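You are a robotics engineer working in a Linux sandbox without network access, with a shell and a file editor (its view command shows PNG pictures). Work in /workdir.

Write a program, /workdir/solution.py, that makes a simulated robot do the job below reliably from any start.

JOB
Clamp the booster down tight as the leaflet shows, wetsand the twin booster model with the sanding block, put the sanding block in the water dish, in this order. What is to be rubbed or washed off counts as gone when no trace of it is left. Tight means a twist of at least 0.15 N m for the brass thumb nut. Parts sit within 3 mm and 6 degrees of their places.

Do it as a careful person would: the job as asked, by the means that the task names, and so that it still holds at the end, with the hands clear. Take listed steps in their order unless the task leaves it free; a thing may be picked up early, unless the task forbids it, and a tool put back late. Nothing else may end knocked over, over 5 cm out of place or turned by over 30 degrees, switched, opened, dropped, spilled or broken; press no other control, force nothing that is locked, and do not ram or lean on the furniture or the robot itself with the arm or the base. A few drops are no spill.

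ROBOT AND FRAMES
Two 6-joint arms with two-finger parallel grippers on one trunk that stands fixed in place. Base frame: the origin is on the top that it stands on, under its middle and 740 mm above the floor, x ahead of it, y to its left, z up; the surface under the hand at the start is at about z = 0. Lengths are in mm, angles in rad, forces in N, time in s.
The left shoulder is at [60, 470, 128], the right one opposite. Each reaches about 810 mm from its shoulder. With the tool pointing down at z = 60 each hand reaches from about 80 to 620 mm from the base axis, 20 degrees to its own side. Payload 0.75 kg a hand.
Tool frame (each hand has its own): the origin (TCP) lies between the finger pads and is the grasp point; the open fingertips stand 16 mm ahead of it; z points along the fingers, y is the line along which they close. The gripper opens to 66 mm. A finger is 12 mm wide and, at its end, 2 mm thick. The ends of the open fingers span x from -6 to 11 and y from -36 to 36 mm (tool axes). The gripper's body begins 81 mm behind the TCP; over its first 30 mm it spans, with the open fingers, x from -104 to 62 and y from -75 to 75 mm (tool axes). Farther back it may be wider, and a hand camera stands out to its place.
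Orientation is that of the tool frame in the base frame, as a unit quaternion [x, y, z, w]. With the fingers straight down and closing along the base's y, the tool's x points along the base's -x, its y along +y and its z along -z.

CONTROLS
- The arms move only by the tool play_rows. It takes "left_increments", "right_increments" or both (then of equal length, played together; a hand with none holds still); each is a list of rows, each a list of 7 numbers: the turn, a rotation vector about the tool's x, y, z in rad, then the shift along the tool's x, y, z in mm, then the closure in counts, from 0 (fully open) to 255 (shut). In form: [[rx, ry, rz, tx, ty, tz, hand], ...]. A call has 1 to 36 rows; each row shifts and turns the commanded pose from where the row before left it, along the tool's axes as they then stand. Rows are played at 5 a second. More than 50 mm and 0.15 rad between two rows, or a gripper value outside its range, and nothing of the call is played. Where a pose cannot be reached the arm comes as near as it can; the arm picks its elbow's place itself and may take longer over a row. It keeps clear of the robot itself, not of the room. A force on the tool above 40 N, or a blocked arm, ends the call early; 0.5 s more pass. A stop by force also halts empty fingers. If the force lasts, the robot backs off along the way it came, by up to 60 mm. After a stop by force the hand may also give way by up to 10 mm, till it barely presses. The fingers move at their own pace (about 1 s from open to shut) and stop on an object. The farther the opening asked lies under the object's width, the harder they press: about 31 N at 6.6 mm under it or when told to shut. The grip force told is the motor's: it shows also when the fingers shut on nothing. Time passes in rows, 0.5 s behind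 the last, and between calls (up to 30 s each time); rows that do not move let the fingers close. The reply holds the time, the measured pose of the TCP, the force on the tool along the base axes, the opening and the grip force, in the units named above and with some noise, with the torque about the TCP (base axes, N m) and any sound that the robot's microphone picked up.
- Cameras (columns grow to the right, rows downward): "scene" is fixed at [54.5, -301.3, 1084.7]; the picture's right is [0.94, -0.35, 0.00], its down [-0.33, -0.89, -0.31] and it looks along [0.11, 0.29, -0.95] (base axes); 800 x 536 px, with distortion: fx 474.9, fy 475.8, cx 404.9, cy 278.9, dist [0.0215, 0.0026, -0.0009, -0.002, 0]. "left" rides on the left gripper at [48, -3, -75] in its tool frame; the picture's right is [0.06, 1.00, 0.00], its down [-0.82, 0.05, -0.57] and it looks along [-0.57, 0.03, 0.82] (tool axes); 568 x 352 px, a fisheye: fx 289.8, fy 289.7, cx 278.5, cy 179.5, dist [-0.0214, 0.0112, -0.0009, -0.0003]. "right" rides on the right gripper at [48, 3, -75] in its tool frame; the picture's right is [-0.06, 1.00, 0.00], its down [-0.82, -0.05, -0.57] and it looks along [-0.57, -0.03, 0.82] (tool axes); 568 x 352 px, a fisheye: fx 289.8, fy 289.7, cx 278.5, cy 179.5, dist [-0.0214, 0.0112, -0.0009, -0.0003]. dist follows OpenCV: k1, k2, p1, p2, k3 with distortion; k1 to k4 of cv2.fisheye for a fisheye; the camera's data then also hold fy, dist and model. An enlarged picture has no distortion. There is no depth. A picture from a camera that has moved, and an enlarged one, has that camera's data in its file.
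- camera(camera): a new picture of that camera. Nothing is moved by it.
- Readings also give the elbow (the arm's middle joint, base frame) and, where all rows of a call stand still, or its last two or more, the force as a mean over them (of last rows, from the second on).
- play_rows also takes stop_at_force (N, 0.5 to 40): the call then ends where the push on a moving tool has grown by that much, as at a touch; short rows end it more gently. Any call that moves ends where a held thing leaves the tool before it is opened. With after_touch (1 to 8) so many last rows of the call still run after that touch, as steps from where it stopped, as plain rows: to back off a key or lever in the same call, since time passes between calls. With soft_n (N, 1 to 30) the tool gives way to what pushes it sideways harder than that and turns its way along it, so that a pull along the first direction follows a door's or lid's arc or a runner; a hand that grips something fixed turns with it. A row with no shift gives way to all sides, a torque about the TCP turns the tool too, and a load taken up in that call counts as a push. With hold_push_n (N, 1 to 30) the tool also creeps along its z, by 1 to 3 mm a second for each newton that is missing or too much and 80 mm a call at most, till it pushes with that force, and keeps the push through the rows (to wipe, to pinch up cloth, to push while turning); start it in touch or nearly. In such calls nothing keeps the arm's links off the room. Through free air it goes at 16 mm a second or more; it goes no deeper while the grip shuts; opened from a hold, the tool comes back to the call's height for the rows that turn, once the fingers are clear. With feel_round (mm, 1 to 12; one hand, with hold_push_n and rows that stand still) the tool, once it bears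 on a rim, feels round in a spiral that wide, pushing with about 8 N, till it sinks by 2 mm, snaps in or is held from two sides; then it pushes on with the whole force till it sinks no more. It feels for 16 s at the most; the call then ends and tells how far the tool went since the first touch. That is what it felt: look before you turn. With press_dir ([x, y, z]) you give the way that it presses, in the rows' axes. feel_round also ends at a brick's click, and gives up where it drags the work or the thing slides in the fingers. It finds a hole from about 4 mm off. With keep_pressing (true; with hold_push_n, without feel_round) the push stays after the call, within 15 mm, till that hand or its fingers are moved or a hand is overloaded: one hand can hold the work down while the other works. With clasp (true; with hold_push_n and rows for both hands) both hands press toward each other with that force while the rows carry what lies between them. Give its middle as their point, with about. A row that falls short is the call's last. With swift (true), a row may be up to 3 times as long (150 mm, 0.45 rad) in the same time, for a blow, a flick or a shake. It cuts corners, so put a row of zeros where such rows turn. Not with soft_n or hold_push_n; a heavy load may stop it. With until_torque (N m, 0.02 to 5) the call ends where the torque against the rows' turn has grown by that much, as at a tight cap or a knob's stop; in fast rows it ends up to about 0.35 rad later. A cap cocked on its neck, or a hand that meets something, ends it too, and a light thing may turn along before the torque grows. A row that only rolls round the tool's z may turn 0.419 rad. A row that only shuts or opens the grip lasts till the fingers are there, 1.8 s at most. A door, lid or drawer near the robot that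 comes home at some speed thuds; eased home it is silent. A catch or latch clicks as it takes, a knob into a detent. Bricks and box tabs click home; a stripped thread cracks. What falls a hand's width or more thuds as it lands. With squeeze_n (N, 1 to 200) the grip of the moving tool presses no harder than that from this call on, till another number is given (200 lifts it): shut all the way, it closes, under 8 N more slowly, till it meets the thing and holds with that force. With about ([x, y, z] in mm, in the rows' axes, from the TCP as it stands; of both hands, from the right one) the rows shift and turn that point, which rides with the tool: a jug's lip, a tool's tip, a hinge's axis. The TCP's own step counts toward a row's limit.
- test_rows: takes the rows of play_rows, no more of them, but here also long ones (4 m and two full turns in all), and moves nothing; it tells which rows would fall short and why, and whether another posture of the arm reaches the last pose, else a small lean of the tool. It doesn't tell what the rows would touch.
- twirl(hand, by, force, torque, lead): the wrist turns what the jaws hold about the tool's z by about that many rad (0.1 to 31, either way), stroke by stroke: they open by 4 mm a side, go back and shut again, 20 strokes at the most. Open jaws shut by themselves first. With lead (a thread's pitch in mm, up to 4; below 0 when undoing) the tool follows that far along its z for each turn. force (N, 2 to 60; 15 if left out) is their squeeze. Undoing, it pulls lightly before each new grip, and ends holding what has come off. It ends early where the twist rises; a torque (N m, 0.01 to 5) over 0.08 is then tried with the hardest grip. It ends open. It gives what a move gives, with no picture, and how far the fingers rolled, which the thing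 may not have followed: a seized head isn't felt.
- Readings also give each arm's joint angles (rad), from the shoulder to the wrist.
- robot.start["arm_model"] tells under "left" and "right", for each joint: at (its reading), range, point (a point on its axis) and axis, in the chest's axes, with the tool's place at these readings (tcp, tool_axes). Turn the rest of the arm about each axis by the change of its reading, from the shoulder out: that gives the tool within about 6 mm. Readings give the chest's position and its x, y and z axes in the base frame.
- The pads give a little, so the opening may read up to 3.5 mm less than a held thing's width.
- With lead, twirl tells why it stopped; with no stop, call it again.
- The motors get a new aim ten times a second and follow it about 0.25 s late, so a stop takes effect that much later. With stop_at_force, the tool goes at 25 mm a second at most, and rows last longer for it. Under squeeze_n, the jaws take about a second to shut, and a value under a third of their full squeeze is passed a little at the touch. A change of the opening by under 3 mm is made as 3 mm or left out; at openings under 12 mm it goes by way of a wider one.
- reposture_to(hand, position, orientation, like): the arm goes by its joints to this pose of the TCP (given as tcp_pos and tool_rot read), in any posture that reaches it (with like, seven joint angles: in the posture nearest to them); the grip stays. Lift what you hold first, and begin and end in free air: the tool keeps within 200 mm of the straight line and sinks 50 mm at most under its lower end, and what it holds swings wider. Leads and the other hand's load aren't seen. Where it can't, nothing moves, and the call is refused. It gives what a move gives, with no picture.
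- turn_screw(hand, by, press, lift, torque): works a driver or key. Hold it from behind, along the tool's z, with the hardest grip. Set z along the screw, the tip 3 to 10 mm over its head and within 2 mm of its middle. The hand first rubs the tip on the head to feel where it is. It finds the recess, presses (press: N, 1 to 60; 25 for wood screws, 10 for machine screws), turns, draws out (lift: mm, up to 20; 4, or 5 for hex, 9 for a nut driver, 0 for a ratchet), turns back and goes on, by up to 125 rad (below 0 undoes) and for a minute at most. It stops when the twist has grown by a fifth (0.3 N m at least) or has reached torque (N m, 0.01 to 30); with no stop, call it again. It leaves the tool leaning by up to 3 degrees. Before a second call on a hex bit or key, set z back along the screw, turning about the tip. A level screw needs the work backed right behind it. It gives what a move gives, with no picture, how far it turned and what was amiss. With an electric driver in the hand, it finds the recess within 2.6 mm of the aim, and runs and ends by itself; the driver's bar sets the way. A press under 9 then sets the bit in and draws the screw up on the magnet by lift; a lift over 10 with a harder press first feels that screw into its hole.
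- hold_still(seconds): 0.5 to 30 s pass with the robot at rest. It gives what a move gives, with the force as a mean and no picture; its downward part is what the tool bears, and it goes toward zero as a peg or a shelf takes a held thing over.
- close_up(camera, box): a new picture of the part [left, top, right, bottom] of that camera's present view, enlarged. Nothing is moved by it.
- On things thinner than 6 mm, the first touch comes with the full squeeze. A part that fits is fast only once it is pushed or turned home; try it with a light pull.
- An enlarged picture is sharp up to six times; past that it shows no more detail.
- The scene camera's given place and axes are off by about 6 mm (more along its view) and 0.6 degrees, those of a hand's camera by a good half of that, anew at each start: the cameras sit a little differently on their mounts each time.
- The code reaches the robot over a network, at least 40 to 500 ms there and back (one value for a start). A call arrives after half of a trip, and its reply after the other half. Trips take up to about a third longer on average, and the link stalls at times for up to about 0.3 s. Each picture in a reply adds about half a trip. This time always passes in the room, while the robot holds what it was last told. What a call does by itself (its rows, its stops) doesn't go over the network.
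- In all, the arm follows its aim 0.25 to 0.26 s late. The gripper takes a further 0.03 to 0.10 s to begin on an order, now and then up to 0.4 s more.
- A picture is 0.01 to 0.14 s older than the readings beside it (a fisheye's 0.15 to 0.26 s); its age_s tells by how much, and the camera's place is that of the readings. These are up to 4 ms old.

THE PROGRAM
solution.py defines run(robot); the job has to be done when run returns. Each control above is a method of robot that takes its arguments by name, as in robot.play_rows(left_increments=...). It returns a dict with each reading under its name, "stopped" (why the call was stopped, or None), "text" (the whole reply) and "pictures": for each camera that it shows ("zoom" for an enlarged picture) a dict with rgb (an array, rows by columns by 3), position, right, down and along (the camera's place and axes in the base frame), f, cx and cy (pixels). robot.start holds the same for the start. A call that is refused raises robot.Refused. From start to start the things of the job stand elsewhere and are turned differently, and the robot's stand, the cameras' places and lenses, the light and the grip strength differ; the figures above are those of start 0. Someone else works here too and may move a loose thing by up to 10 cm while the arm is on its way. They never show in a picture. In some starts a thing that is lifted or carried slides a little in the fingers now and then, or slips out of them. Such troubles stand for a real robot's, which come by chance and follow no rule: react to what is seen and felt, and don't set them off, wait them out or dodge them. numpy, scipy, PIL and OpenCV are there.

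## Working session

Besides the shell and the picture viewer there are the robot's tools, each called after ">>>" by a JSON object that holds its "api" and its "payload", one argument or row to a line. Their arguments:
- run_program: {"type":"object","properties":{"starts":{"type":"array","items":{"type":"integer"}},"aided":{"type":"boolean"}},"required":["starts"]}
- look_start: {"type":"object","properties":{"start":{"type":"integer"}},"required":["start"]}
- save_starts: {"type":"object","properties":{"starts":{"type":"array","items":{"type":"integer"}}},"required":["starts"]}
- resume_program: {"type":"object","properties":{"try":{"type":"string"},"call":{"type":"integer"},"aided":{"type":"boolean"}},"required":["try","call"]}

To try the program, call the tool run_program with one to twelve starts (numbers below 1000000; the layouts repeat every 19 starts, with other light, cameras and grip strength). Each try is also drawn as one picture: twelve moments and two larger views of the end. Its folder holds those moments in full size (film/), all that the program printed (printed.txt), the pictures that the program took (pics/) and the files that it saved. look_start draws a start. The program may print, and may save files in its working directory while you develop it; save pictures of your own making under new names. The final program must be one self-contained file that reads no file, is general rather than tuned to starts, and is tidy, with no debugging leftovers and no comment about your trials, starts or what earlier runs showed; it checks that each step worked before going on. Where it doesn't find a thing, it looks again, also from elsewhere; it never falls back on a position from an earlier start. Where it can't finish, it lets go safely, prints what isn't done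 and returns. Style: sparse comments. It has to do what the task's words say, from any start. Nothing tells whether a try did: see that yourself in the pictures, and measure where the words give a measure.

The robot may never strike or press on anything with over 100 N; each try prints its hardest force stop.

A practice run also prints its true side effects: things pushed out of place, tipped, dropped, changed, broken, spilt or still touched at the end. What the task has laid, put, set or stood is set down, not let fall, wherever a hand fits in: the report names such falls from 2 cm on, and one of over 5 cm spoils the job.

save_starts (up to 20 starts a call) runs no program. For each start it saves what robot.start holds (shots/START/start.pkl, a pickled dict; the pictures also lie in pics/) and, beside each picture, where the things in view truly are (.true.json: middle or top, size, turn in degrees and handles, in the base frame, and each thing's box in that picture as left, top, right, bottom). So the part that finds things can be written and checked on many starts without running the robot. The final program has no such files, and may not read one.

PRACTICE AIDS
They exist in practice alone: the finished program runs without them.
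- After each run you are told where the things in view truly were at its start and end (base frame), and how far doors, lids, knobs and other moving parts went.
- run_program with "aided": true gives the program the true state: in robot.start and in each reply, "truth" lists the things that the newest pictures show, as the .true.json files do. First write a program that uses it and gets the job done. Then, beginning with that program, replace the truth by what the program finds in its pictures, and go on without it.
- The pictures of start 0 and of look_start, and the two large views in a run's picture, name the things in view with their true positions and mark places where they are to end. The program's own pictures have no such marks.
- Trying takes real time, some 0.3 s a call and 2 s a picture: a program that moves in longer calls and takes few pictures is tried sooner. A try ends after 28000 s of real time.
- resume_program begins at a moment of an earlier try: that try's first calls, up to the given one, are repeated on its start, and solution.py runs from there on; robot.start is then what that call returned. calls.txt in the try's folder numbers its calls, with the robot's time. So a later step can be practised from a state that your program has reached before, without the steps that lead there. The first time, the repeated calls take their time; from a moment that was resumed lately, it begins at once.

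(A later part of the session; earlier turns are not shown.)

View /workdir/v/m.png

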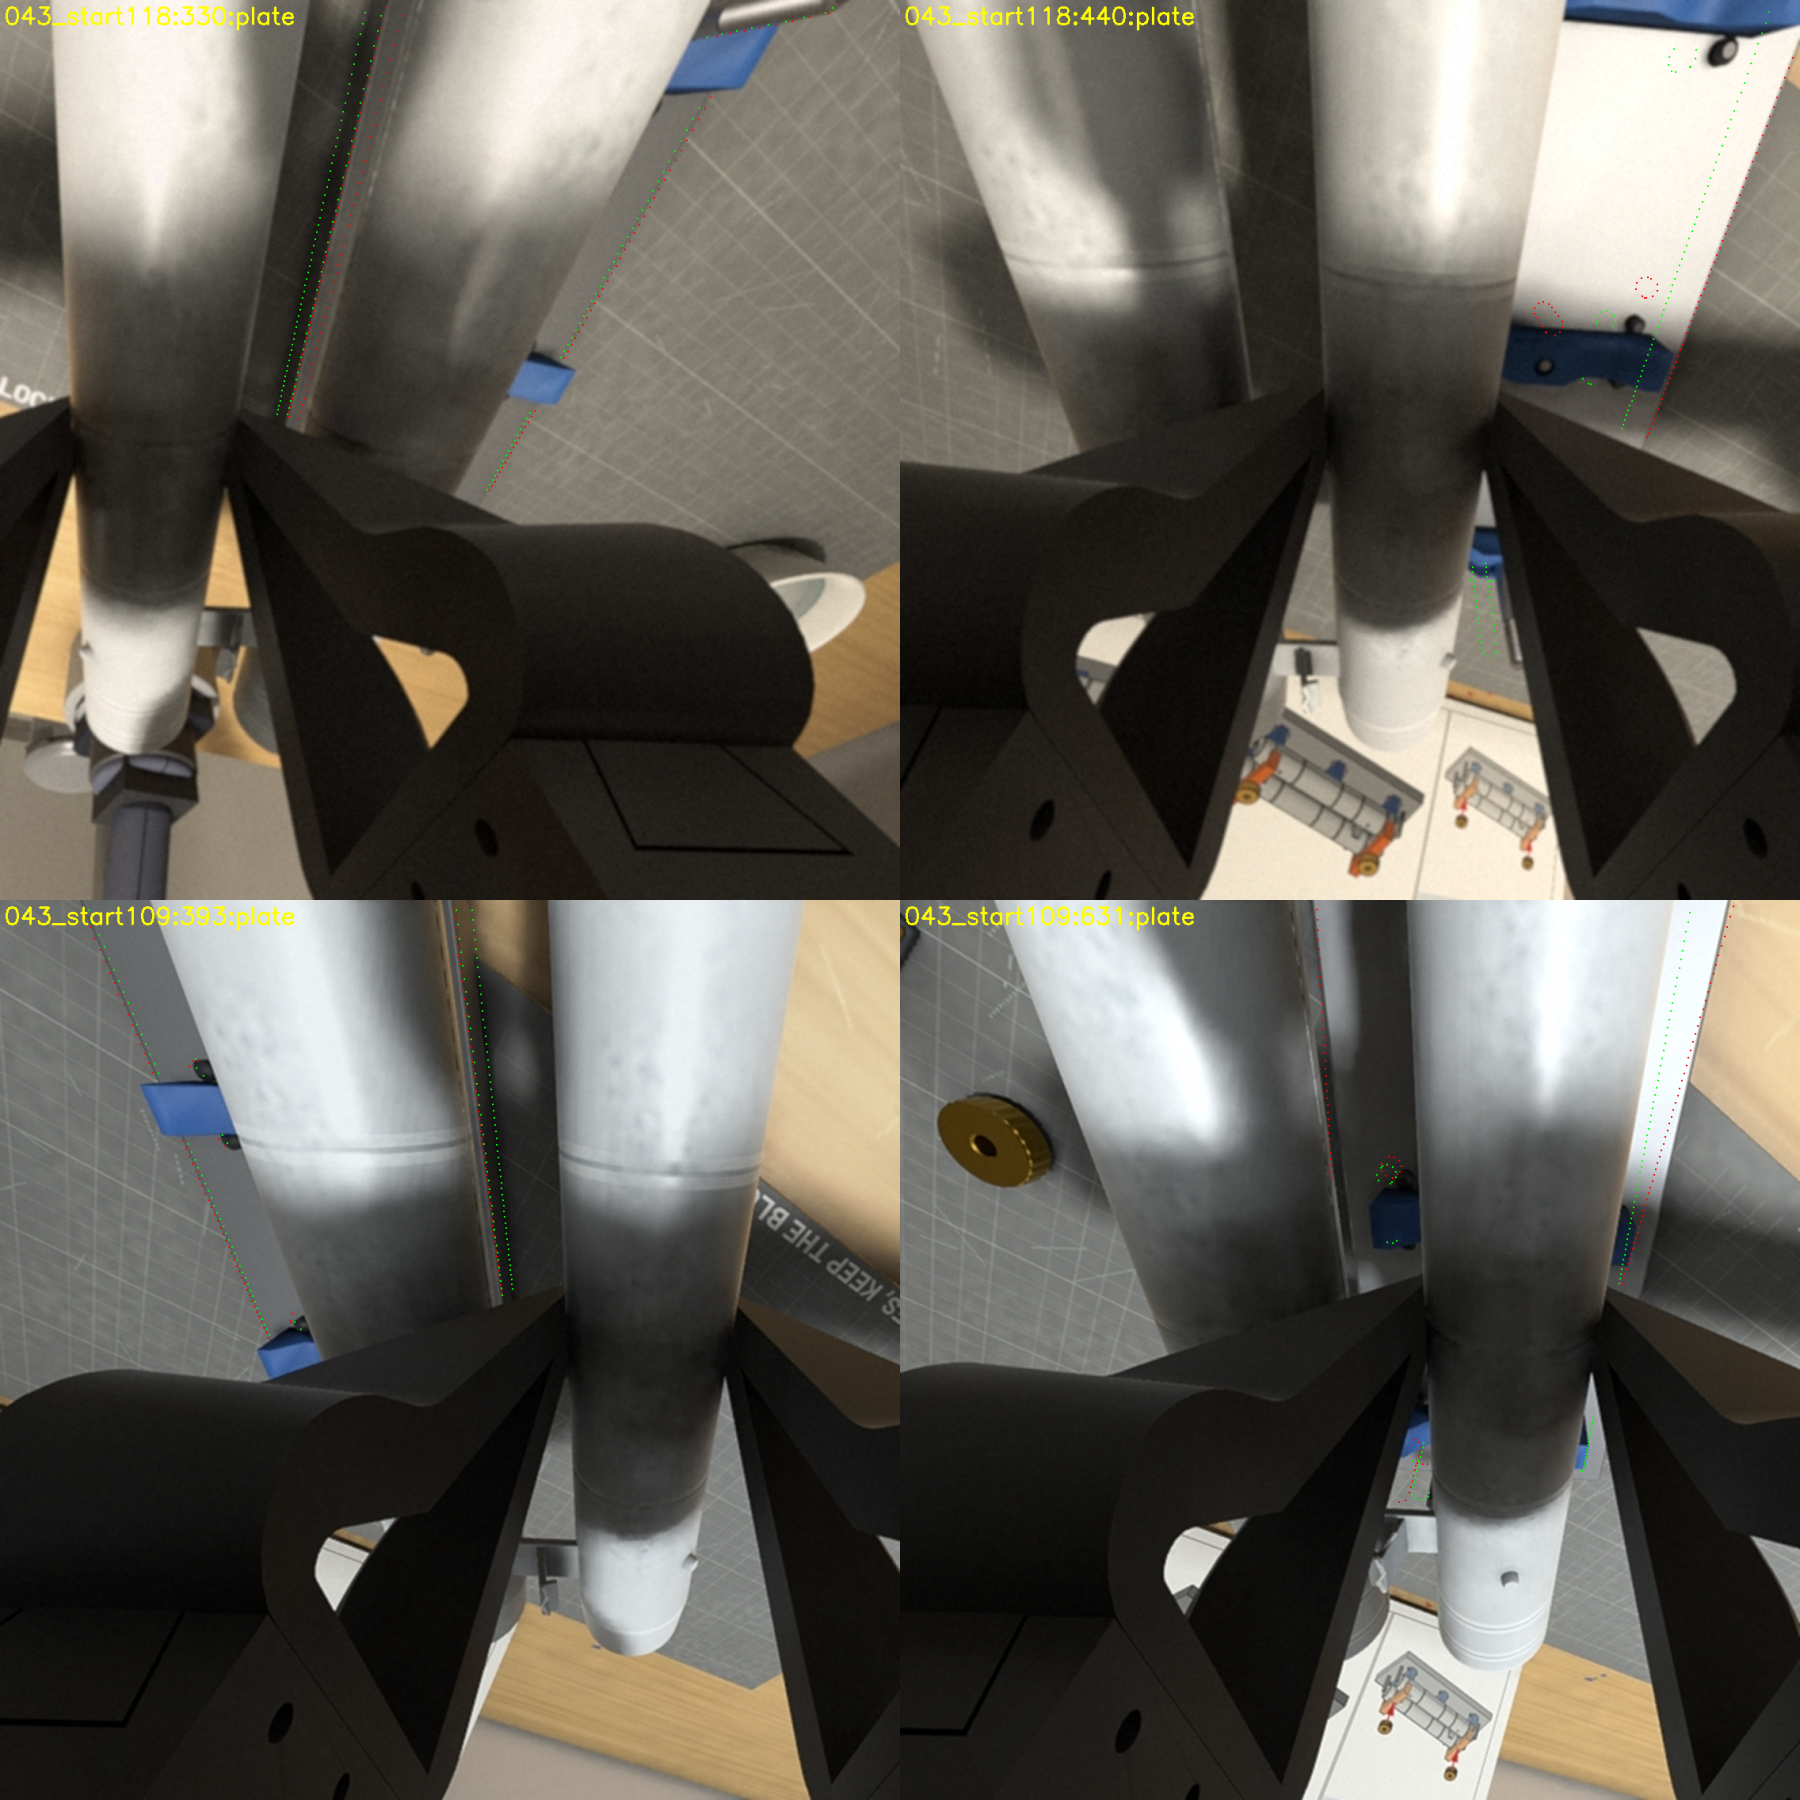

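```bash
cd /workdir && wc -l src/*.py && cat lg.sh && cat ed.py && cat build.py && ls runs | tail -30
```

```text
   190 src/a_geom.py
   107 src/b_shapes.py
    41 src/base0.py
   156 src/c_vision.py
   121 src/d_search.py
    77 src/e_kin.py
   228 src/f_hand.py
   274 src/g_world.py
   251 src/h_cell.py
   213 src/i_handling.py
   173 src/j_job.py
   169 src/k_sanding.py
    32 src/x0.py
    60 src/y_dbg.py
    40 src/z_main.py
  2132 total
#!/bin/bash
grep -v -E "candidate|survey|adjust|tips" runs/$1*/log.txt | sed -E 's/ypr//; s/ +/ /g; s/the commanded pose now.*//; s/\[ /[/g' | grep -v -E "${2:-zzzz}" | cut -c1-${3:-180}
def sub(p,*pairs):
    p='/workdir/src/'+p;s=open(p).read()
    for a,b in zip(pairs[::2],pairs[1::2]):
        assert s.count(a)==1,(p,a,s.count(a));s=s.replace(a,b)
    open(p,'w').write(s)
def block(p,start,end,new):
    p='/workdir/src/'+p;s=open(p).read();a=s.index(start);b=s.index(end,a+1) if end else len(s)
    open(p,'w').write(s[:a]+new+s[b:])
import sys,glob,base64,re
args=sys.argv[1:]
final='final' in args
main=next((a for a in args if a.endswith('.py')),'src/z_main.py')
ck=next((a for a in args if a.endswith('.pkl')),None)
parts=[open(f).read() for f in sorted(glob.glob('src/[a-y]_*.py'))]+[open(main).read()]
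if final:
    src=''.join(p for p in parts if not p.startswith('#dbgfile'))
    src=''.join(l.replace('#final ','') for l in src.splitlines(True) if '#dbg' not in l)
else:
    src=''.join(parts)
    if ck: src=src.replace('RESUME = None','RESUME = %r'%base64.b64encode(open(ck,'rb').read()).decode())
compile(src,'solution.py','exec');open('solution.py','w').write(src);print(len(src.splitlines()),'lines')
036_start103
036_start104
036_start105
036_start106
036_start107
036_start108
036_start109
036_start110
036_start111
040_start110
041_start120
041_start21
042_start109
042_start13
042_start2
042_start202
042_start222
042_start223
043_start109
043_start114
043_start115
043_start117
043_start118
043_start119
043_start123
043_start130
043_start131
043_start132
043_start202
043_start222
```

```bash
cd /workdir && cat src/j_job.py
```

```text
# ---------------------------------------------------------------- the job

SEATS = [("saddle", shift(x, 0, SADDLE_SEAT), PIN_TIP if x == 0 else STUD_TIP) for x in (0, -STUD_X, STUD_X)]
SEATS += [("booster", shift(z=BOOSTER_SEAT), 50.0)]
SEATS += [("bar", shift(x, 0, BAR_SEAT), STUD_TIP - 12) for x in (-STUD_X, STUD_X)]
SEATS += [("nut", shift(x, 0, NUT_SEAT), STUD_TIP) for x in (-STUD_X, STUD_X)]
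SEATED = {"saddle": (4.3, 4.3), "booster": (6, 7.5), "bar": (5, 7), "nut": (9.5, 13)}
ROLL = 2.4
TIGHT = 0.22


class Job(Handler):
    def sight(self, hand, seat):
        """Finds the plate and the load in one picture."""
        plate = self.world.plate
        hand.load.T = hand.T @ hand.hold
        reach = 130 if hand.load.kind == "booster" else 75
        around = apply(plate.T @ shift(*seat[:2, 3]), list(itertools.product((-reach, reach), (-60, 60), (PLATE_TOP,))))
        view = hand.look(np.vstack([around, hand.load.outline()]))
        self.check_hold(hand, view)
        self.observe(hand, plate, view)

    def over(self, hand, seat, height):
        """The tool pose that holds the load over its seat, its underside that high on the plate."""
        return self.world.plate.T @ shift(z=height - seat[2, 3]) @ seat @ inv(hand.hold)

    def plate_in_sight(self, hand, T):
        """How much of the plate the hand's camera would see past its load from T."""
        hand.lens_at(T).blockers.append((hand.load.shape, T @ hand.hold, 1.0))
        return len(edge_points(hand.lens, SHAPES["plate"], self.world.plate.T)[0])

    def line_up(self, hand, seat, entry):
        """Brings the load just over the place where it enters. If it slips from here on, it may fall into its seat."""
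        if hand.load.kind == "booster":
            top = self.over(hand, seat, STUD_TIP + 20)
            beside = [hand.lifted(top @ shift(x, y), 5) for x in (0, 40) for y in (-100, -70, 70, 100)]
            beside = [T for T in beside if hand.joints(T) is not None and self.world.clearance(T, hand.gap, [hand.load]) > 10]
            self.travel(hand, max(beside + [top], key=lambda T: self.plate_in_sight(hand, T)))
            self.sight(hand, seat)
            self.travel(hand, self.over(hand, seat, STUD_TIP + 12))
            hand.load.seat = seat
            self.check_hold(hand)
            hand.settle(self.over(hand, seat, STUD_TIP + 4), 0.8)
            if not hand.go_on(self.over(hand, seat, entry + 6), 5, stop_at_force=10):
                raise Mishap("the booster does not pass the studs")
        else:
            self.travel(hand, self.over(hand, seat, entry + 14))
            hand.load.seat = seat
            self.sight(hand, seat)
            hand.move(self.over(hand, seat, entry + 6), 5)
            self.sight(hand, seat)
        hand.settle(self.over(hand, seat, entry + 3), 0.5)

    def press_home(self, hand, seat):
        """Presses the load down, feeling for the way in if it stays high. Having felt, it may end a little higher."""
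        home, down = self.world.plate.T @ seat, -self.world.plate.T[:3, 2]
        for number, options in enumerate(({}, {}, {"feel_round": 4}, {}, {"feel_round": 4})):
            hand.press(5, 0 if options else self.height_over(hand, home), down, **options)
            dbg('pressed', offset(hand.T @ hand.hold, home) * [1, 1, 1, 57, 57, 57])  #dbg
            if self.height_over(hand, home) < SEATED[hand.load.kind][number > 1]:
                return
        raise Mishap(f"the {hand.load.kind} does not go down to its seat")

    def look_at_seat(self, hand, thing, turns=(0,)):
        """The fit of the thing on or over its seat, and whether it is in its place."""
        plate = self.world.plate
        thing.T = plate.T @ thing.seat
        view = hand.look(thing.outline(6 if len(turns) == 1 else 30))
        view.blockers = self.blockers(view, thing) + [(plate.shape, plate.T, 0.5)]
        starts = [thing.T @ shift(x, y, z) for x, y in ((0, 0), (2, 0), (-2, 0), (0, 2), (0, -2)) for z in (0, 6)]
        fit = best_fit(view, thing.shape, starts, belief((2, 2, 3), 1), thing.T)
        if len(turns) > 1 and fit.score < 0.6:
            starts = sweep(view, thing.shape, [thing.T @ shift(z=z) @ turn(EZ, a * DEG) for a in turns for z in (0, 7, 14)], 5)
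            fit = max(fit, best_fit(view, thing.shape, starts or [thing.T], belief(3, 6)), key=lambda fit: fit.score)
        miss = offset(inv(plate.T) @ fit.T, thing.seat)
        dbg_fit(view, thing, fit, 'seat', miss * [1, 1, 1, 57, 57, 57])  #dbg
        near = norm(miss[:2]) < 5 and (thing.kind == "nut" or miss[2] < SEATED[thing.kind][1] + 1.5 and norm(miss[3:]) < 6 * DEG)
        return fit, near and fit.score > (0.35 if thing.kind == "nut" else 0.45)

    def sits(self, thing, hand=None):
        """Whether the thing is in its place, in doubt seen from several sides. If it is not, it counts as loose."""
        if hand and self.look_at_seat(hand, thing)[1]:
            return True
        point, fits = (self.world.plate.T @ thing.seat)[:3, 3], []
        hand = self.use(hand or self.hands[int(point[1] < 0)])
        for goal in self.viewpoints(hand, point, 3):
            self.travel(hand, goal)
            with contextlib.suppress(Mishap):
                self.observe(hand, self.world.plate)
            fit, good = self.look_at_seat(hand, thing, range(-90, 90, 5))
            if good:
                return True
            fits.append(fit)
        best = max(fits, key=lambda fit: fit.score)
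        thing.seat, thing.T = None, best.T
        if best.score < 0.55:
            raise Mishap(f"the {thing.kind} is not in its place")
        return False

    def stroke_nut(self, hand, nut, angle, **options):
        """Rolls the wrist by up to that angle, after taking a new grip if it is near its end."""
        way = np.sign(angle)
        if way * hand.rolled > ROLL - 0.3:
            hand.open(hand.grasp.opening - 4)
            hand.roll(-way * ROLL - hand.rolled)
            drop = hand.T[2, 3] - (self.world.plate.T @ nut.seat @ hand.grasp.T)[2, 3] - 2
            if abs(drop) > 1:
                hand.go_on(moved(hand.T, -0.7 * drop * EZ), 3)
            hand.shut()
        if abs(hand.gap - hand.grasp.width) > 3:
            raise Mishap("the nut is not between the fingers")
        if nut.turned < 4 and way > 0:
            options.update(hand.pressing(2, -EZ))
        before = hand.rolled
        done = hand.roll(way * min(abs(angle), ROLL - way * before), **options)
        nut.turned += hand.rolled - before
        dbg('nut', round(nut.turned, 1), 'at', hand.T[:3, 3], 'f', hand.force, 'twist %.2f' % hand.twist(), hand.gap)  #dbg
        return done

    def tighten(self, hand, nut):
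        """Turns the nut down, in smaller steps as its twist rises. If it jams at the start, it is backed off."""
        idle, twist, last = [0.04], 0.0, nut.turned + 64
        for _ in range(70):
            step = 0.35 if twist > 0.08 else 1.4 if nut.turned > 27 else 2 * ROLL
            stopped = not self.stroke_nut(hand, nut, step, until_torque=0.3) and "torque" in (hand.reply["stopped"] or "")
            twist = hand.twist(3 if twist > 0.08 else 1) - np.median(idle)
            if stopped or twist > TIGHT:
                if nut.turned > 24:
                    return
                while nut.turned > -2 and self.stroke_nut(hand, nut, -2 * ROLL):
                    twist = 0.0
            elif nut.turned < 27:
                idle.append(hand.twist())
            if nut.turned > last:
                break
        raise Mishap("the nut does not get tight")

    def bring(self, kind, seat, entry):
        """Puts the nearest loose thing of the kind on the seat, and gives it and the hand that still grips it."""
        thing = min((t for t in self.world.all(kind) if t.seat is None), key=lambda t: norm(t.centre - self.world.plate.centre))
        seats = [seat, seat @ HALF_TURN]
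        hand, i = self.fetch(thing, [[self.world.plate.T @ s] for s in seats], STUD_TIP + 14 - seat[2, 3])
        self.line_up(hand, seats[i], entry)
        self.press_home(hand, seats[i])
        return thing, hand

    def grip_again(self, nut):
        nut.T, nut.doubt = self.world.plate.T @ shift(z=3) @ nut.seat, 8.0
        ways = self.holds(nut, [nut.T], 20, straight=True)
        hand, grasp = min(ways, key=ways.get)
        if not self.grip(hand, nut, grasp):
            raise Mishap("no hand reaches the nut on its stud")
        return hand

    def fit(self, kind, seat, entry):
        """Fits a thing on the seat, going on from where an earlier attempt has left it."""
        thing = next((t for t in self.world.all(kind) if t.seat is not None and norm(offset(t.seat, seat)[:3]) < 1), None)
        there = thing and (thing.turned > 4 or self.sits(thing))
        if kind == "nut":
            thing, hand = (thing, self.grip_again(thing)) if there else self.bring(kind, seat, entry)
            hand.load = None
            self.tighten(hand, thing)
            return self.release(hand, 45)
        for _ in range(3):
            if there:
                return
            thing, hand = self.bring(kind, seat, entry)
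            self.release(hand, 45)
            there = self.sits(thing, hand)
        if not there:
            raise Mishap(f"the {kind} does not stay in its place")
```

```bash
cd /workdir && cat src/i_handling.py
```

```text
# ---------------------------------------------------------------- taking, carrying and setting down

HALF_TURN = turn(EZ, np.pi)


class Handler(Cell):
    def reach_cost(self, hand, T, grasp, above):
        """What speaks against holding a thing at T and coming from so high above; inf if it cannot be done."""
        tool = T @ grasp.T
        slack = hand.chain.slack(moved(tool, above * EZ))
        return grasp.cost + max(30 - slack, 0) / 8 if slack > 7 and slope(-tool[:3, 2]) < 37 * DEG else np.inf

    def pose_cost(self, hand, thing, T, grasp, above, opening):
        tool, cost = T @ grasp.T, self.reach_cost(hand, T, grasp, above)
        joints = [hand.joints(moved(tool, h * EZ), 7, 0.1) for h in (0, above)] if cost < np.inf else [None]
        if any(q is None for q in joints) or np.abs(joints[0] - joints[1]).max() > 1.0:
            return np.inf
        if norm(np.linspace(hand.chain.shoulder, apply(tool, hand.chain.wrist), 30)[:, :2]).min() < 75:
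            return np.inf
        room = min(self.world.clearance(moved(tool, h * EZ), opening, [thing]) for h in (0, 12))
        return cost + max(9 - room, 0) / 2 + max(abs(joints[0][5]) - 2.4, 0) if room > 2 else np.inf

    def holds(self, thing, poses, above, straight=False):
        """All ways to hold the thing at each of the poses, as {(hand, grasp): cost}."""
        costs = {(hand, grasp): max(self.pose_cost(hand, thing, T, grasp, above, grasp.opening) for T in poses)
                 for hand in self.hands for grasp in GRASPS[thing.kind] if not (straight and grasp.pitch)}
        return {way: cost for way, cost in costs.items() if cost < np.inf}

    def spot_between(self, thing, givers, takers):
        """A free level place where one of the givers can set the thing down and one of the takers can take it."""
        turns = [0] if thing.kind == "nut" else range(0, 360, 15)
        spots = []
        for x, y, angle in itertools.product(range(100, 480, 20), range(-300, 301, 20), turns):
            T = pose((x, y, 0), rot(EZ * angle * DEG))
            T[2, 3] = self.world.ground(T[:3, 3])
            cost = sum(min(base + self.reach_cost(hand, T, grasp, 25) for (hand, grasp), base in ways[:12])
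                       for ways in (givers, takers))
            if cost < np.inf:
                spots.append((cost + norm(T[:3, 3] - thing.T[:3, 3]) / 400, T))
        for _, T in sorted(spots, key=lambda item: item[0]):
            if self.world.room_for(thing, T):
                best = [next((way for way, _ in ways[:12] if self.pose_cost(way[0], thing, T, way[1], 25, way[1].opening + 6) < np.inf), None)
                        for ways in (givers, takers)]
                if all(best):
                    return (*best[0], T)
        raise Mishap(f"there is no place to hand the {thing.kind} over")

    def grip(self, hand, thing, grasp):
        """Shuts the fingers on the thing. False where it turns out to lie so that the grasp cannot be had."""
        self.use(hand).open(grasp.opening)
        for _ in range(3):
            self.travel(hand, hand.lifted(thing.T @ grasp.T, 55))
            change = self.observe(hand, thing)
            if self.pose_cost(hand, thing, thing.T, grasp, 20, grasp.opening) == np.inf:
                return False
            if norm(change[:3]) < 12:
                break
        hand.move(moved(thing.T @ grasp.T, 30 * EZ))
        self.observe(hand, thing)
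        if self.reach_cost(hand, thing.T, grasp, 0) == np.inf:
            return False
        goal = thing.T @ grasp.T
        hand.move(moved(goal, 20 * EZ), 5)
        hand.settle(moved(goal, 20 * EZ), 1.0)
        if not hand.go_on(moved(goal, 2 * EZ), 4, stop_at_force=12):
            raise Mishap(f"the fingers met something beside the {thing.kind}")
        for _ in range(2):
            if hand.T[2, 3] > goal[2, 3] + 1.5:
                hand.go_on(moved(hand.T, (goal[2, 3] + 0.8 - hand.T[2, 3]) * EZ), 2)
        hand.shut()
        dbg('shut', hand.gap, hand.reply[hand.side + '_grip_force'], offset(hand.T, goal)[:3])  #dbg
        hand.grasp, hand.hold = grasp, inv(grasp.T)
        return True

    def pick(self, hand, thing, grasp):
        if not self.grip(hand, thing, grasp):
            return False
        hand.load = thing
        hand.move(moved(hand.T, 20 * EZ), 7)
        hand.move(hand.lifted(hand.T, 30))
        self.check_hold(hand)
        return True

    def height_over(self, hand, T):
        return (inv(T) @ hand.T @ hand.hold)[2, 3]

    def release(self, hand, rise):
        here = hand.T
        if hand.load:
            hand.load.T, hand.load.doubt = here @ hand.hold, 4.0
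        hand.open(hand.grasp.opening)
        hand.load = None
        dbg('opened', offset(hand.T, here)[:3])  #dbg
        hand.resync()
        dbg('resynced', offset(hand.T, here)[:3])  #dbg
        for height in (8, rise):
            hand.move(moved(here, height * EZ), 2 + height / 6)
            dbg('rose', offset(hand.T, moved(here, height * EZ))[:3])  #dbg

    def set_down(self, hand, T):
        hand.load.seat = None
        self.travel(hand, moved(T @ inv(hand.hold), 22 * EZ))
        with contextlib.suppress(Mishap):
            self.check_hold(hand)
        hand.move(moved(T @ inv(hand.hold), 6 * EZ), 5)
        hand.press(3, 10)
        dbg('set down, above by', self.height_over(hand, T))  #dbg
        self.release(hand, 22)

    def meeting(self, thing, givers):
        """One of the givers, the other hand's upright grasp, and a pose in mid-air where both can hold the thing."""
        pairs = []
        for ((giver, first), cost), second in itertools.product(givers, (g for g in GRASPS[thing.kind] if g.upright)):
            room = hands_apart(first.T, first.opening, second.T, second.opening)
            if room > 3 and -0.75 < first.T[:3, 2] @ second.T[:3, 2]:
                pairs.append((cost + second.cost + max(14 - room, 0), giver, first, second))
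        spots = np.array(list(itertools.product((260, 320), range(-120, 121, 60), (185,))))
        spots = spots[np.argsort(-self.world.plate.beside(spots))]
        for _, giver, first, second in sorted(pairs, key=lambda item: item[0]):
            up, out = unit(-first.T[:3, 2] - second.T[:3, 2]), giver.sign * unit(second.T[:3, 2] - first.T[:3, 2])
            for spot, angle in itertools.product(spots, (0, 20, -20)):
                T = pose(spot, rot(EZ * angle * DEG) @ [np.cross(out, up), out, up]) @ pose(-thing.shape.centre)
                ways = [(hand, T @ grasp.T @ shift(z=-back)) for back in (0, 100)
                        for hand, grasp in ((giver, first), (self.other(giver), second))]
                joints = [hand.joints(tool, 30, 0.3) for hand, tool in ways]
                if all(q is not None and abs(q[3]) < 1.6 for q in joints) and all(
                        self.world.clearance(tool, FULL_OPENING, [thing]) > 15 for _, tool in ways):
                    dbg('meeting', thing.kind, giver.side, first.pitch, second.pitch, second.T[:3, 3], round(_, 1), spot, angle, np.array(joints).round(1).tolist())  #dbg
                    return giver, first, second, T
        raise Mishap(f"the hands cannot turn the {thing.kind} upright")

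    def turn_upright(self, thing, givers):
        """One hand holds the thing up, the other takes it by its top and sets it down."""
        giver, first, second, T = self.meeting(thing, givers)
        if not self.pick(giver, thing, first):
            return
        taker = self.other(giver)
        taker.open(second.opening)
        self.travel(giver, T @ first.T)
        self.check_hold(giver)
        thing.doubt = 10.0
        self.travel(taker, thing.T @ second.T @ shift(z=-100))
        try:
            for back in (55, 32):
                taker.move(thing.T @ second.T @ shift(z=-back), 10)
                self.observe(taker, thing)
            for back in (16, 0):
                taker.move(thing.T @ second.T @ shift(z=-back), 3, stop_at_force=15)
                dbg('taker', offset(taker.T, thing.T @ second.T @ shift(z=-back)) * [1, 1, 1, 57, 57, 57])  #dbg
            taker.shut()
            dbg('taken', taker.gap, taker.force, giver.gap, giver.force)  #dbg
            if abs(taker.gap - second.width) > 4.5:
                raise Mishap(f"the {thing.kind} was not handed over")
            giver.load, taker.load, taker.grasp, taker.hold = None, thing, second, inv(second.T)
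        finally:
            hand, grasp = (taker, second) if giver.load else (giver, first)
            hand.open(grasp.opening)
            hand.move(hand.T @ shift(z=-100), 8)
            self.park(hand, 0)
        self.check_hold(taker)
        self.put_aside(taker)

    def fetch(self, thing, targets, above):
        """Takes the thing so that it can go to all poses of one of the targets, handing it over if need be."""
        ends = [self.holds(thing, poses, above, thing.kind == "nut") for poses in targets]
        for _ in range(6):
            starts = self.holds(thing, [thing.T], 20)
            direct = [(starts[way] + cost, way, i) for i, end in enumerate(ends) for way, cost in end.items() if way in starts]
            takers = sorted((item for end in ends for item in end.items()), key=lambda item: item[1])
            givers = sorted(starts.items(), key=lambda item: item[1])
            if not takers or not givers:
                break
            if direct:
                _, (hand, grasp), i = min(direct, key=lambda item: item[0])
                dbg('direct', thing.kind, hand.side, grasp.pitch, _)  #dbg
                if self.pick(hand, thing, grasp):
                    return hand, i
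            elif thing.T[2, 2] < 0.7:
                self.turn_upright(thing, givers)
            else:
                hand, grasp, T = self.spot_between(thing, givers, takers)
                dbg('via', thing.kind, hand.side, grasp.pitch, fmt(T))  #dbg
                if self.pick(hand, thing, grasp):
                    self.set_down(hand, T)
        raise Mishap(f"no hand can bring the {thing.kind} to its place")

    def put_aside(self, hand):
        """Sets the load down at the nearest free place."""
        thing, grasp = hand.load, hand.grasp
        rest = min(RESTS[thing.kind], key=lambda T: (T @ grasp.T)[2, 2])
        spots = [pose((x, y, 0), rot(EZ * a * DEG)) @ rest
                 for x, y, a in itertools.product(range(110, 480, 25), range(-400, 401, 25), range(0, 360, 45))]
        here = hand.T @ hand.hold
        for T in sorted(spots, key=lambda T: norm(offset(T, here) * [1, 1, 0, 40, 40, 40])):
            T = moved(T, self.world.ground(T[:3, 3]) * EZ)
            if self.world.room_for(thing, T) and self.pose_cost(hand, thing, T, grasp, 25, grasp.opening + 6) < grasp.cost + 2:
                return self.set_down(hand, T)
        raise Mishap(f"there is no place to put the {thing.kind} down")

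    def free_hands(self):
        """Gets both hands empty and up into free air."""
        for hand in self.hands:
            hand.send(hand.rows_to(hand.aim))
            if hand.load and hand.gap < hand.grasp.width - 9:
                hand.load = None
            if not hand.load and hand.closure == 255:
                hand.open(hand.gap + 12)
            hand.move(hand.chain.forward(self.raised(hand, hand.q) + hand.error), 8, free=False)
        for hand in self.hands:
            if hand.load:
                self.put_aside(hand)
```

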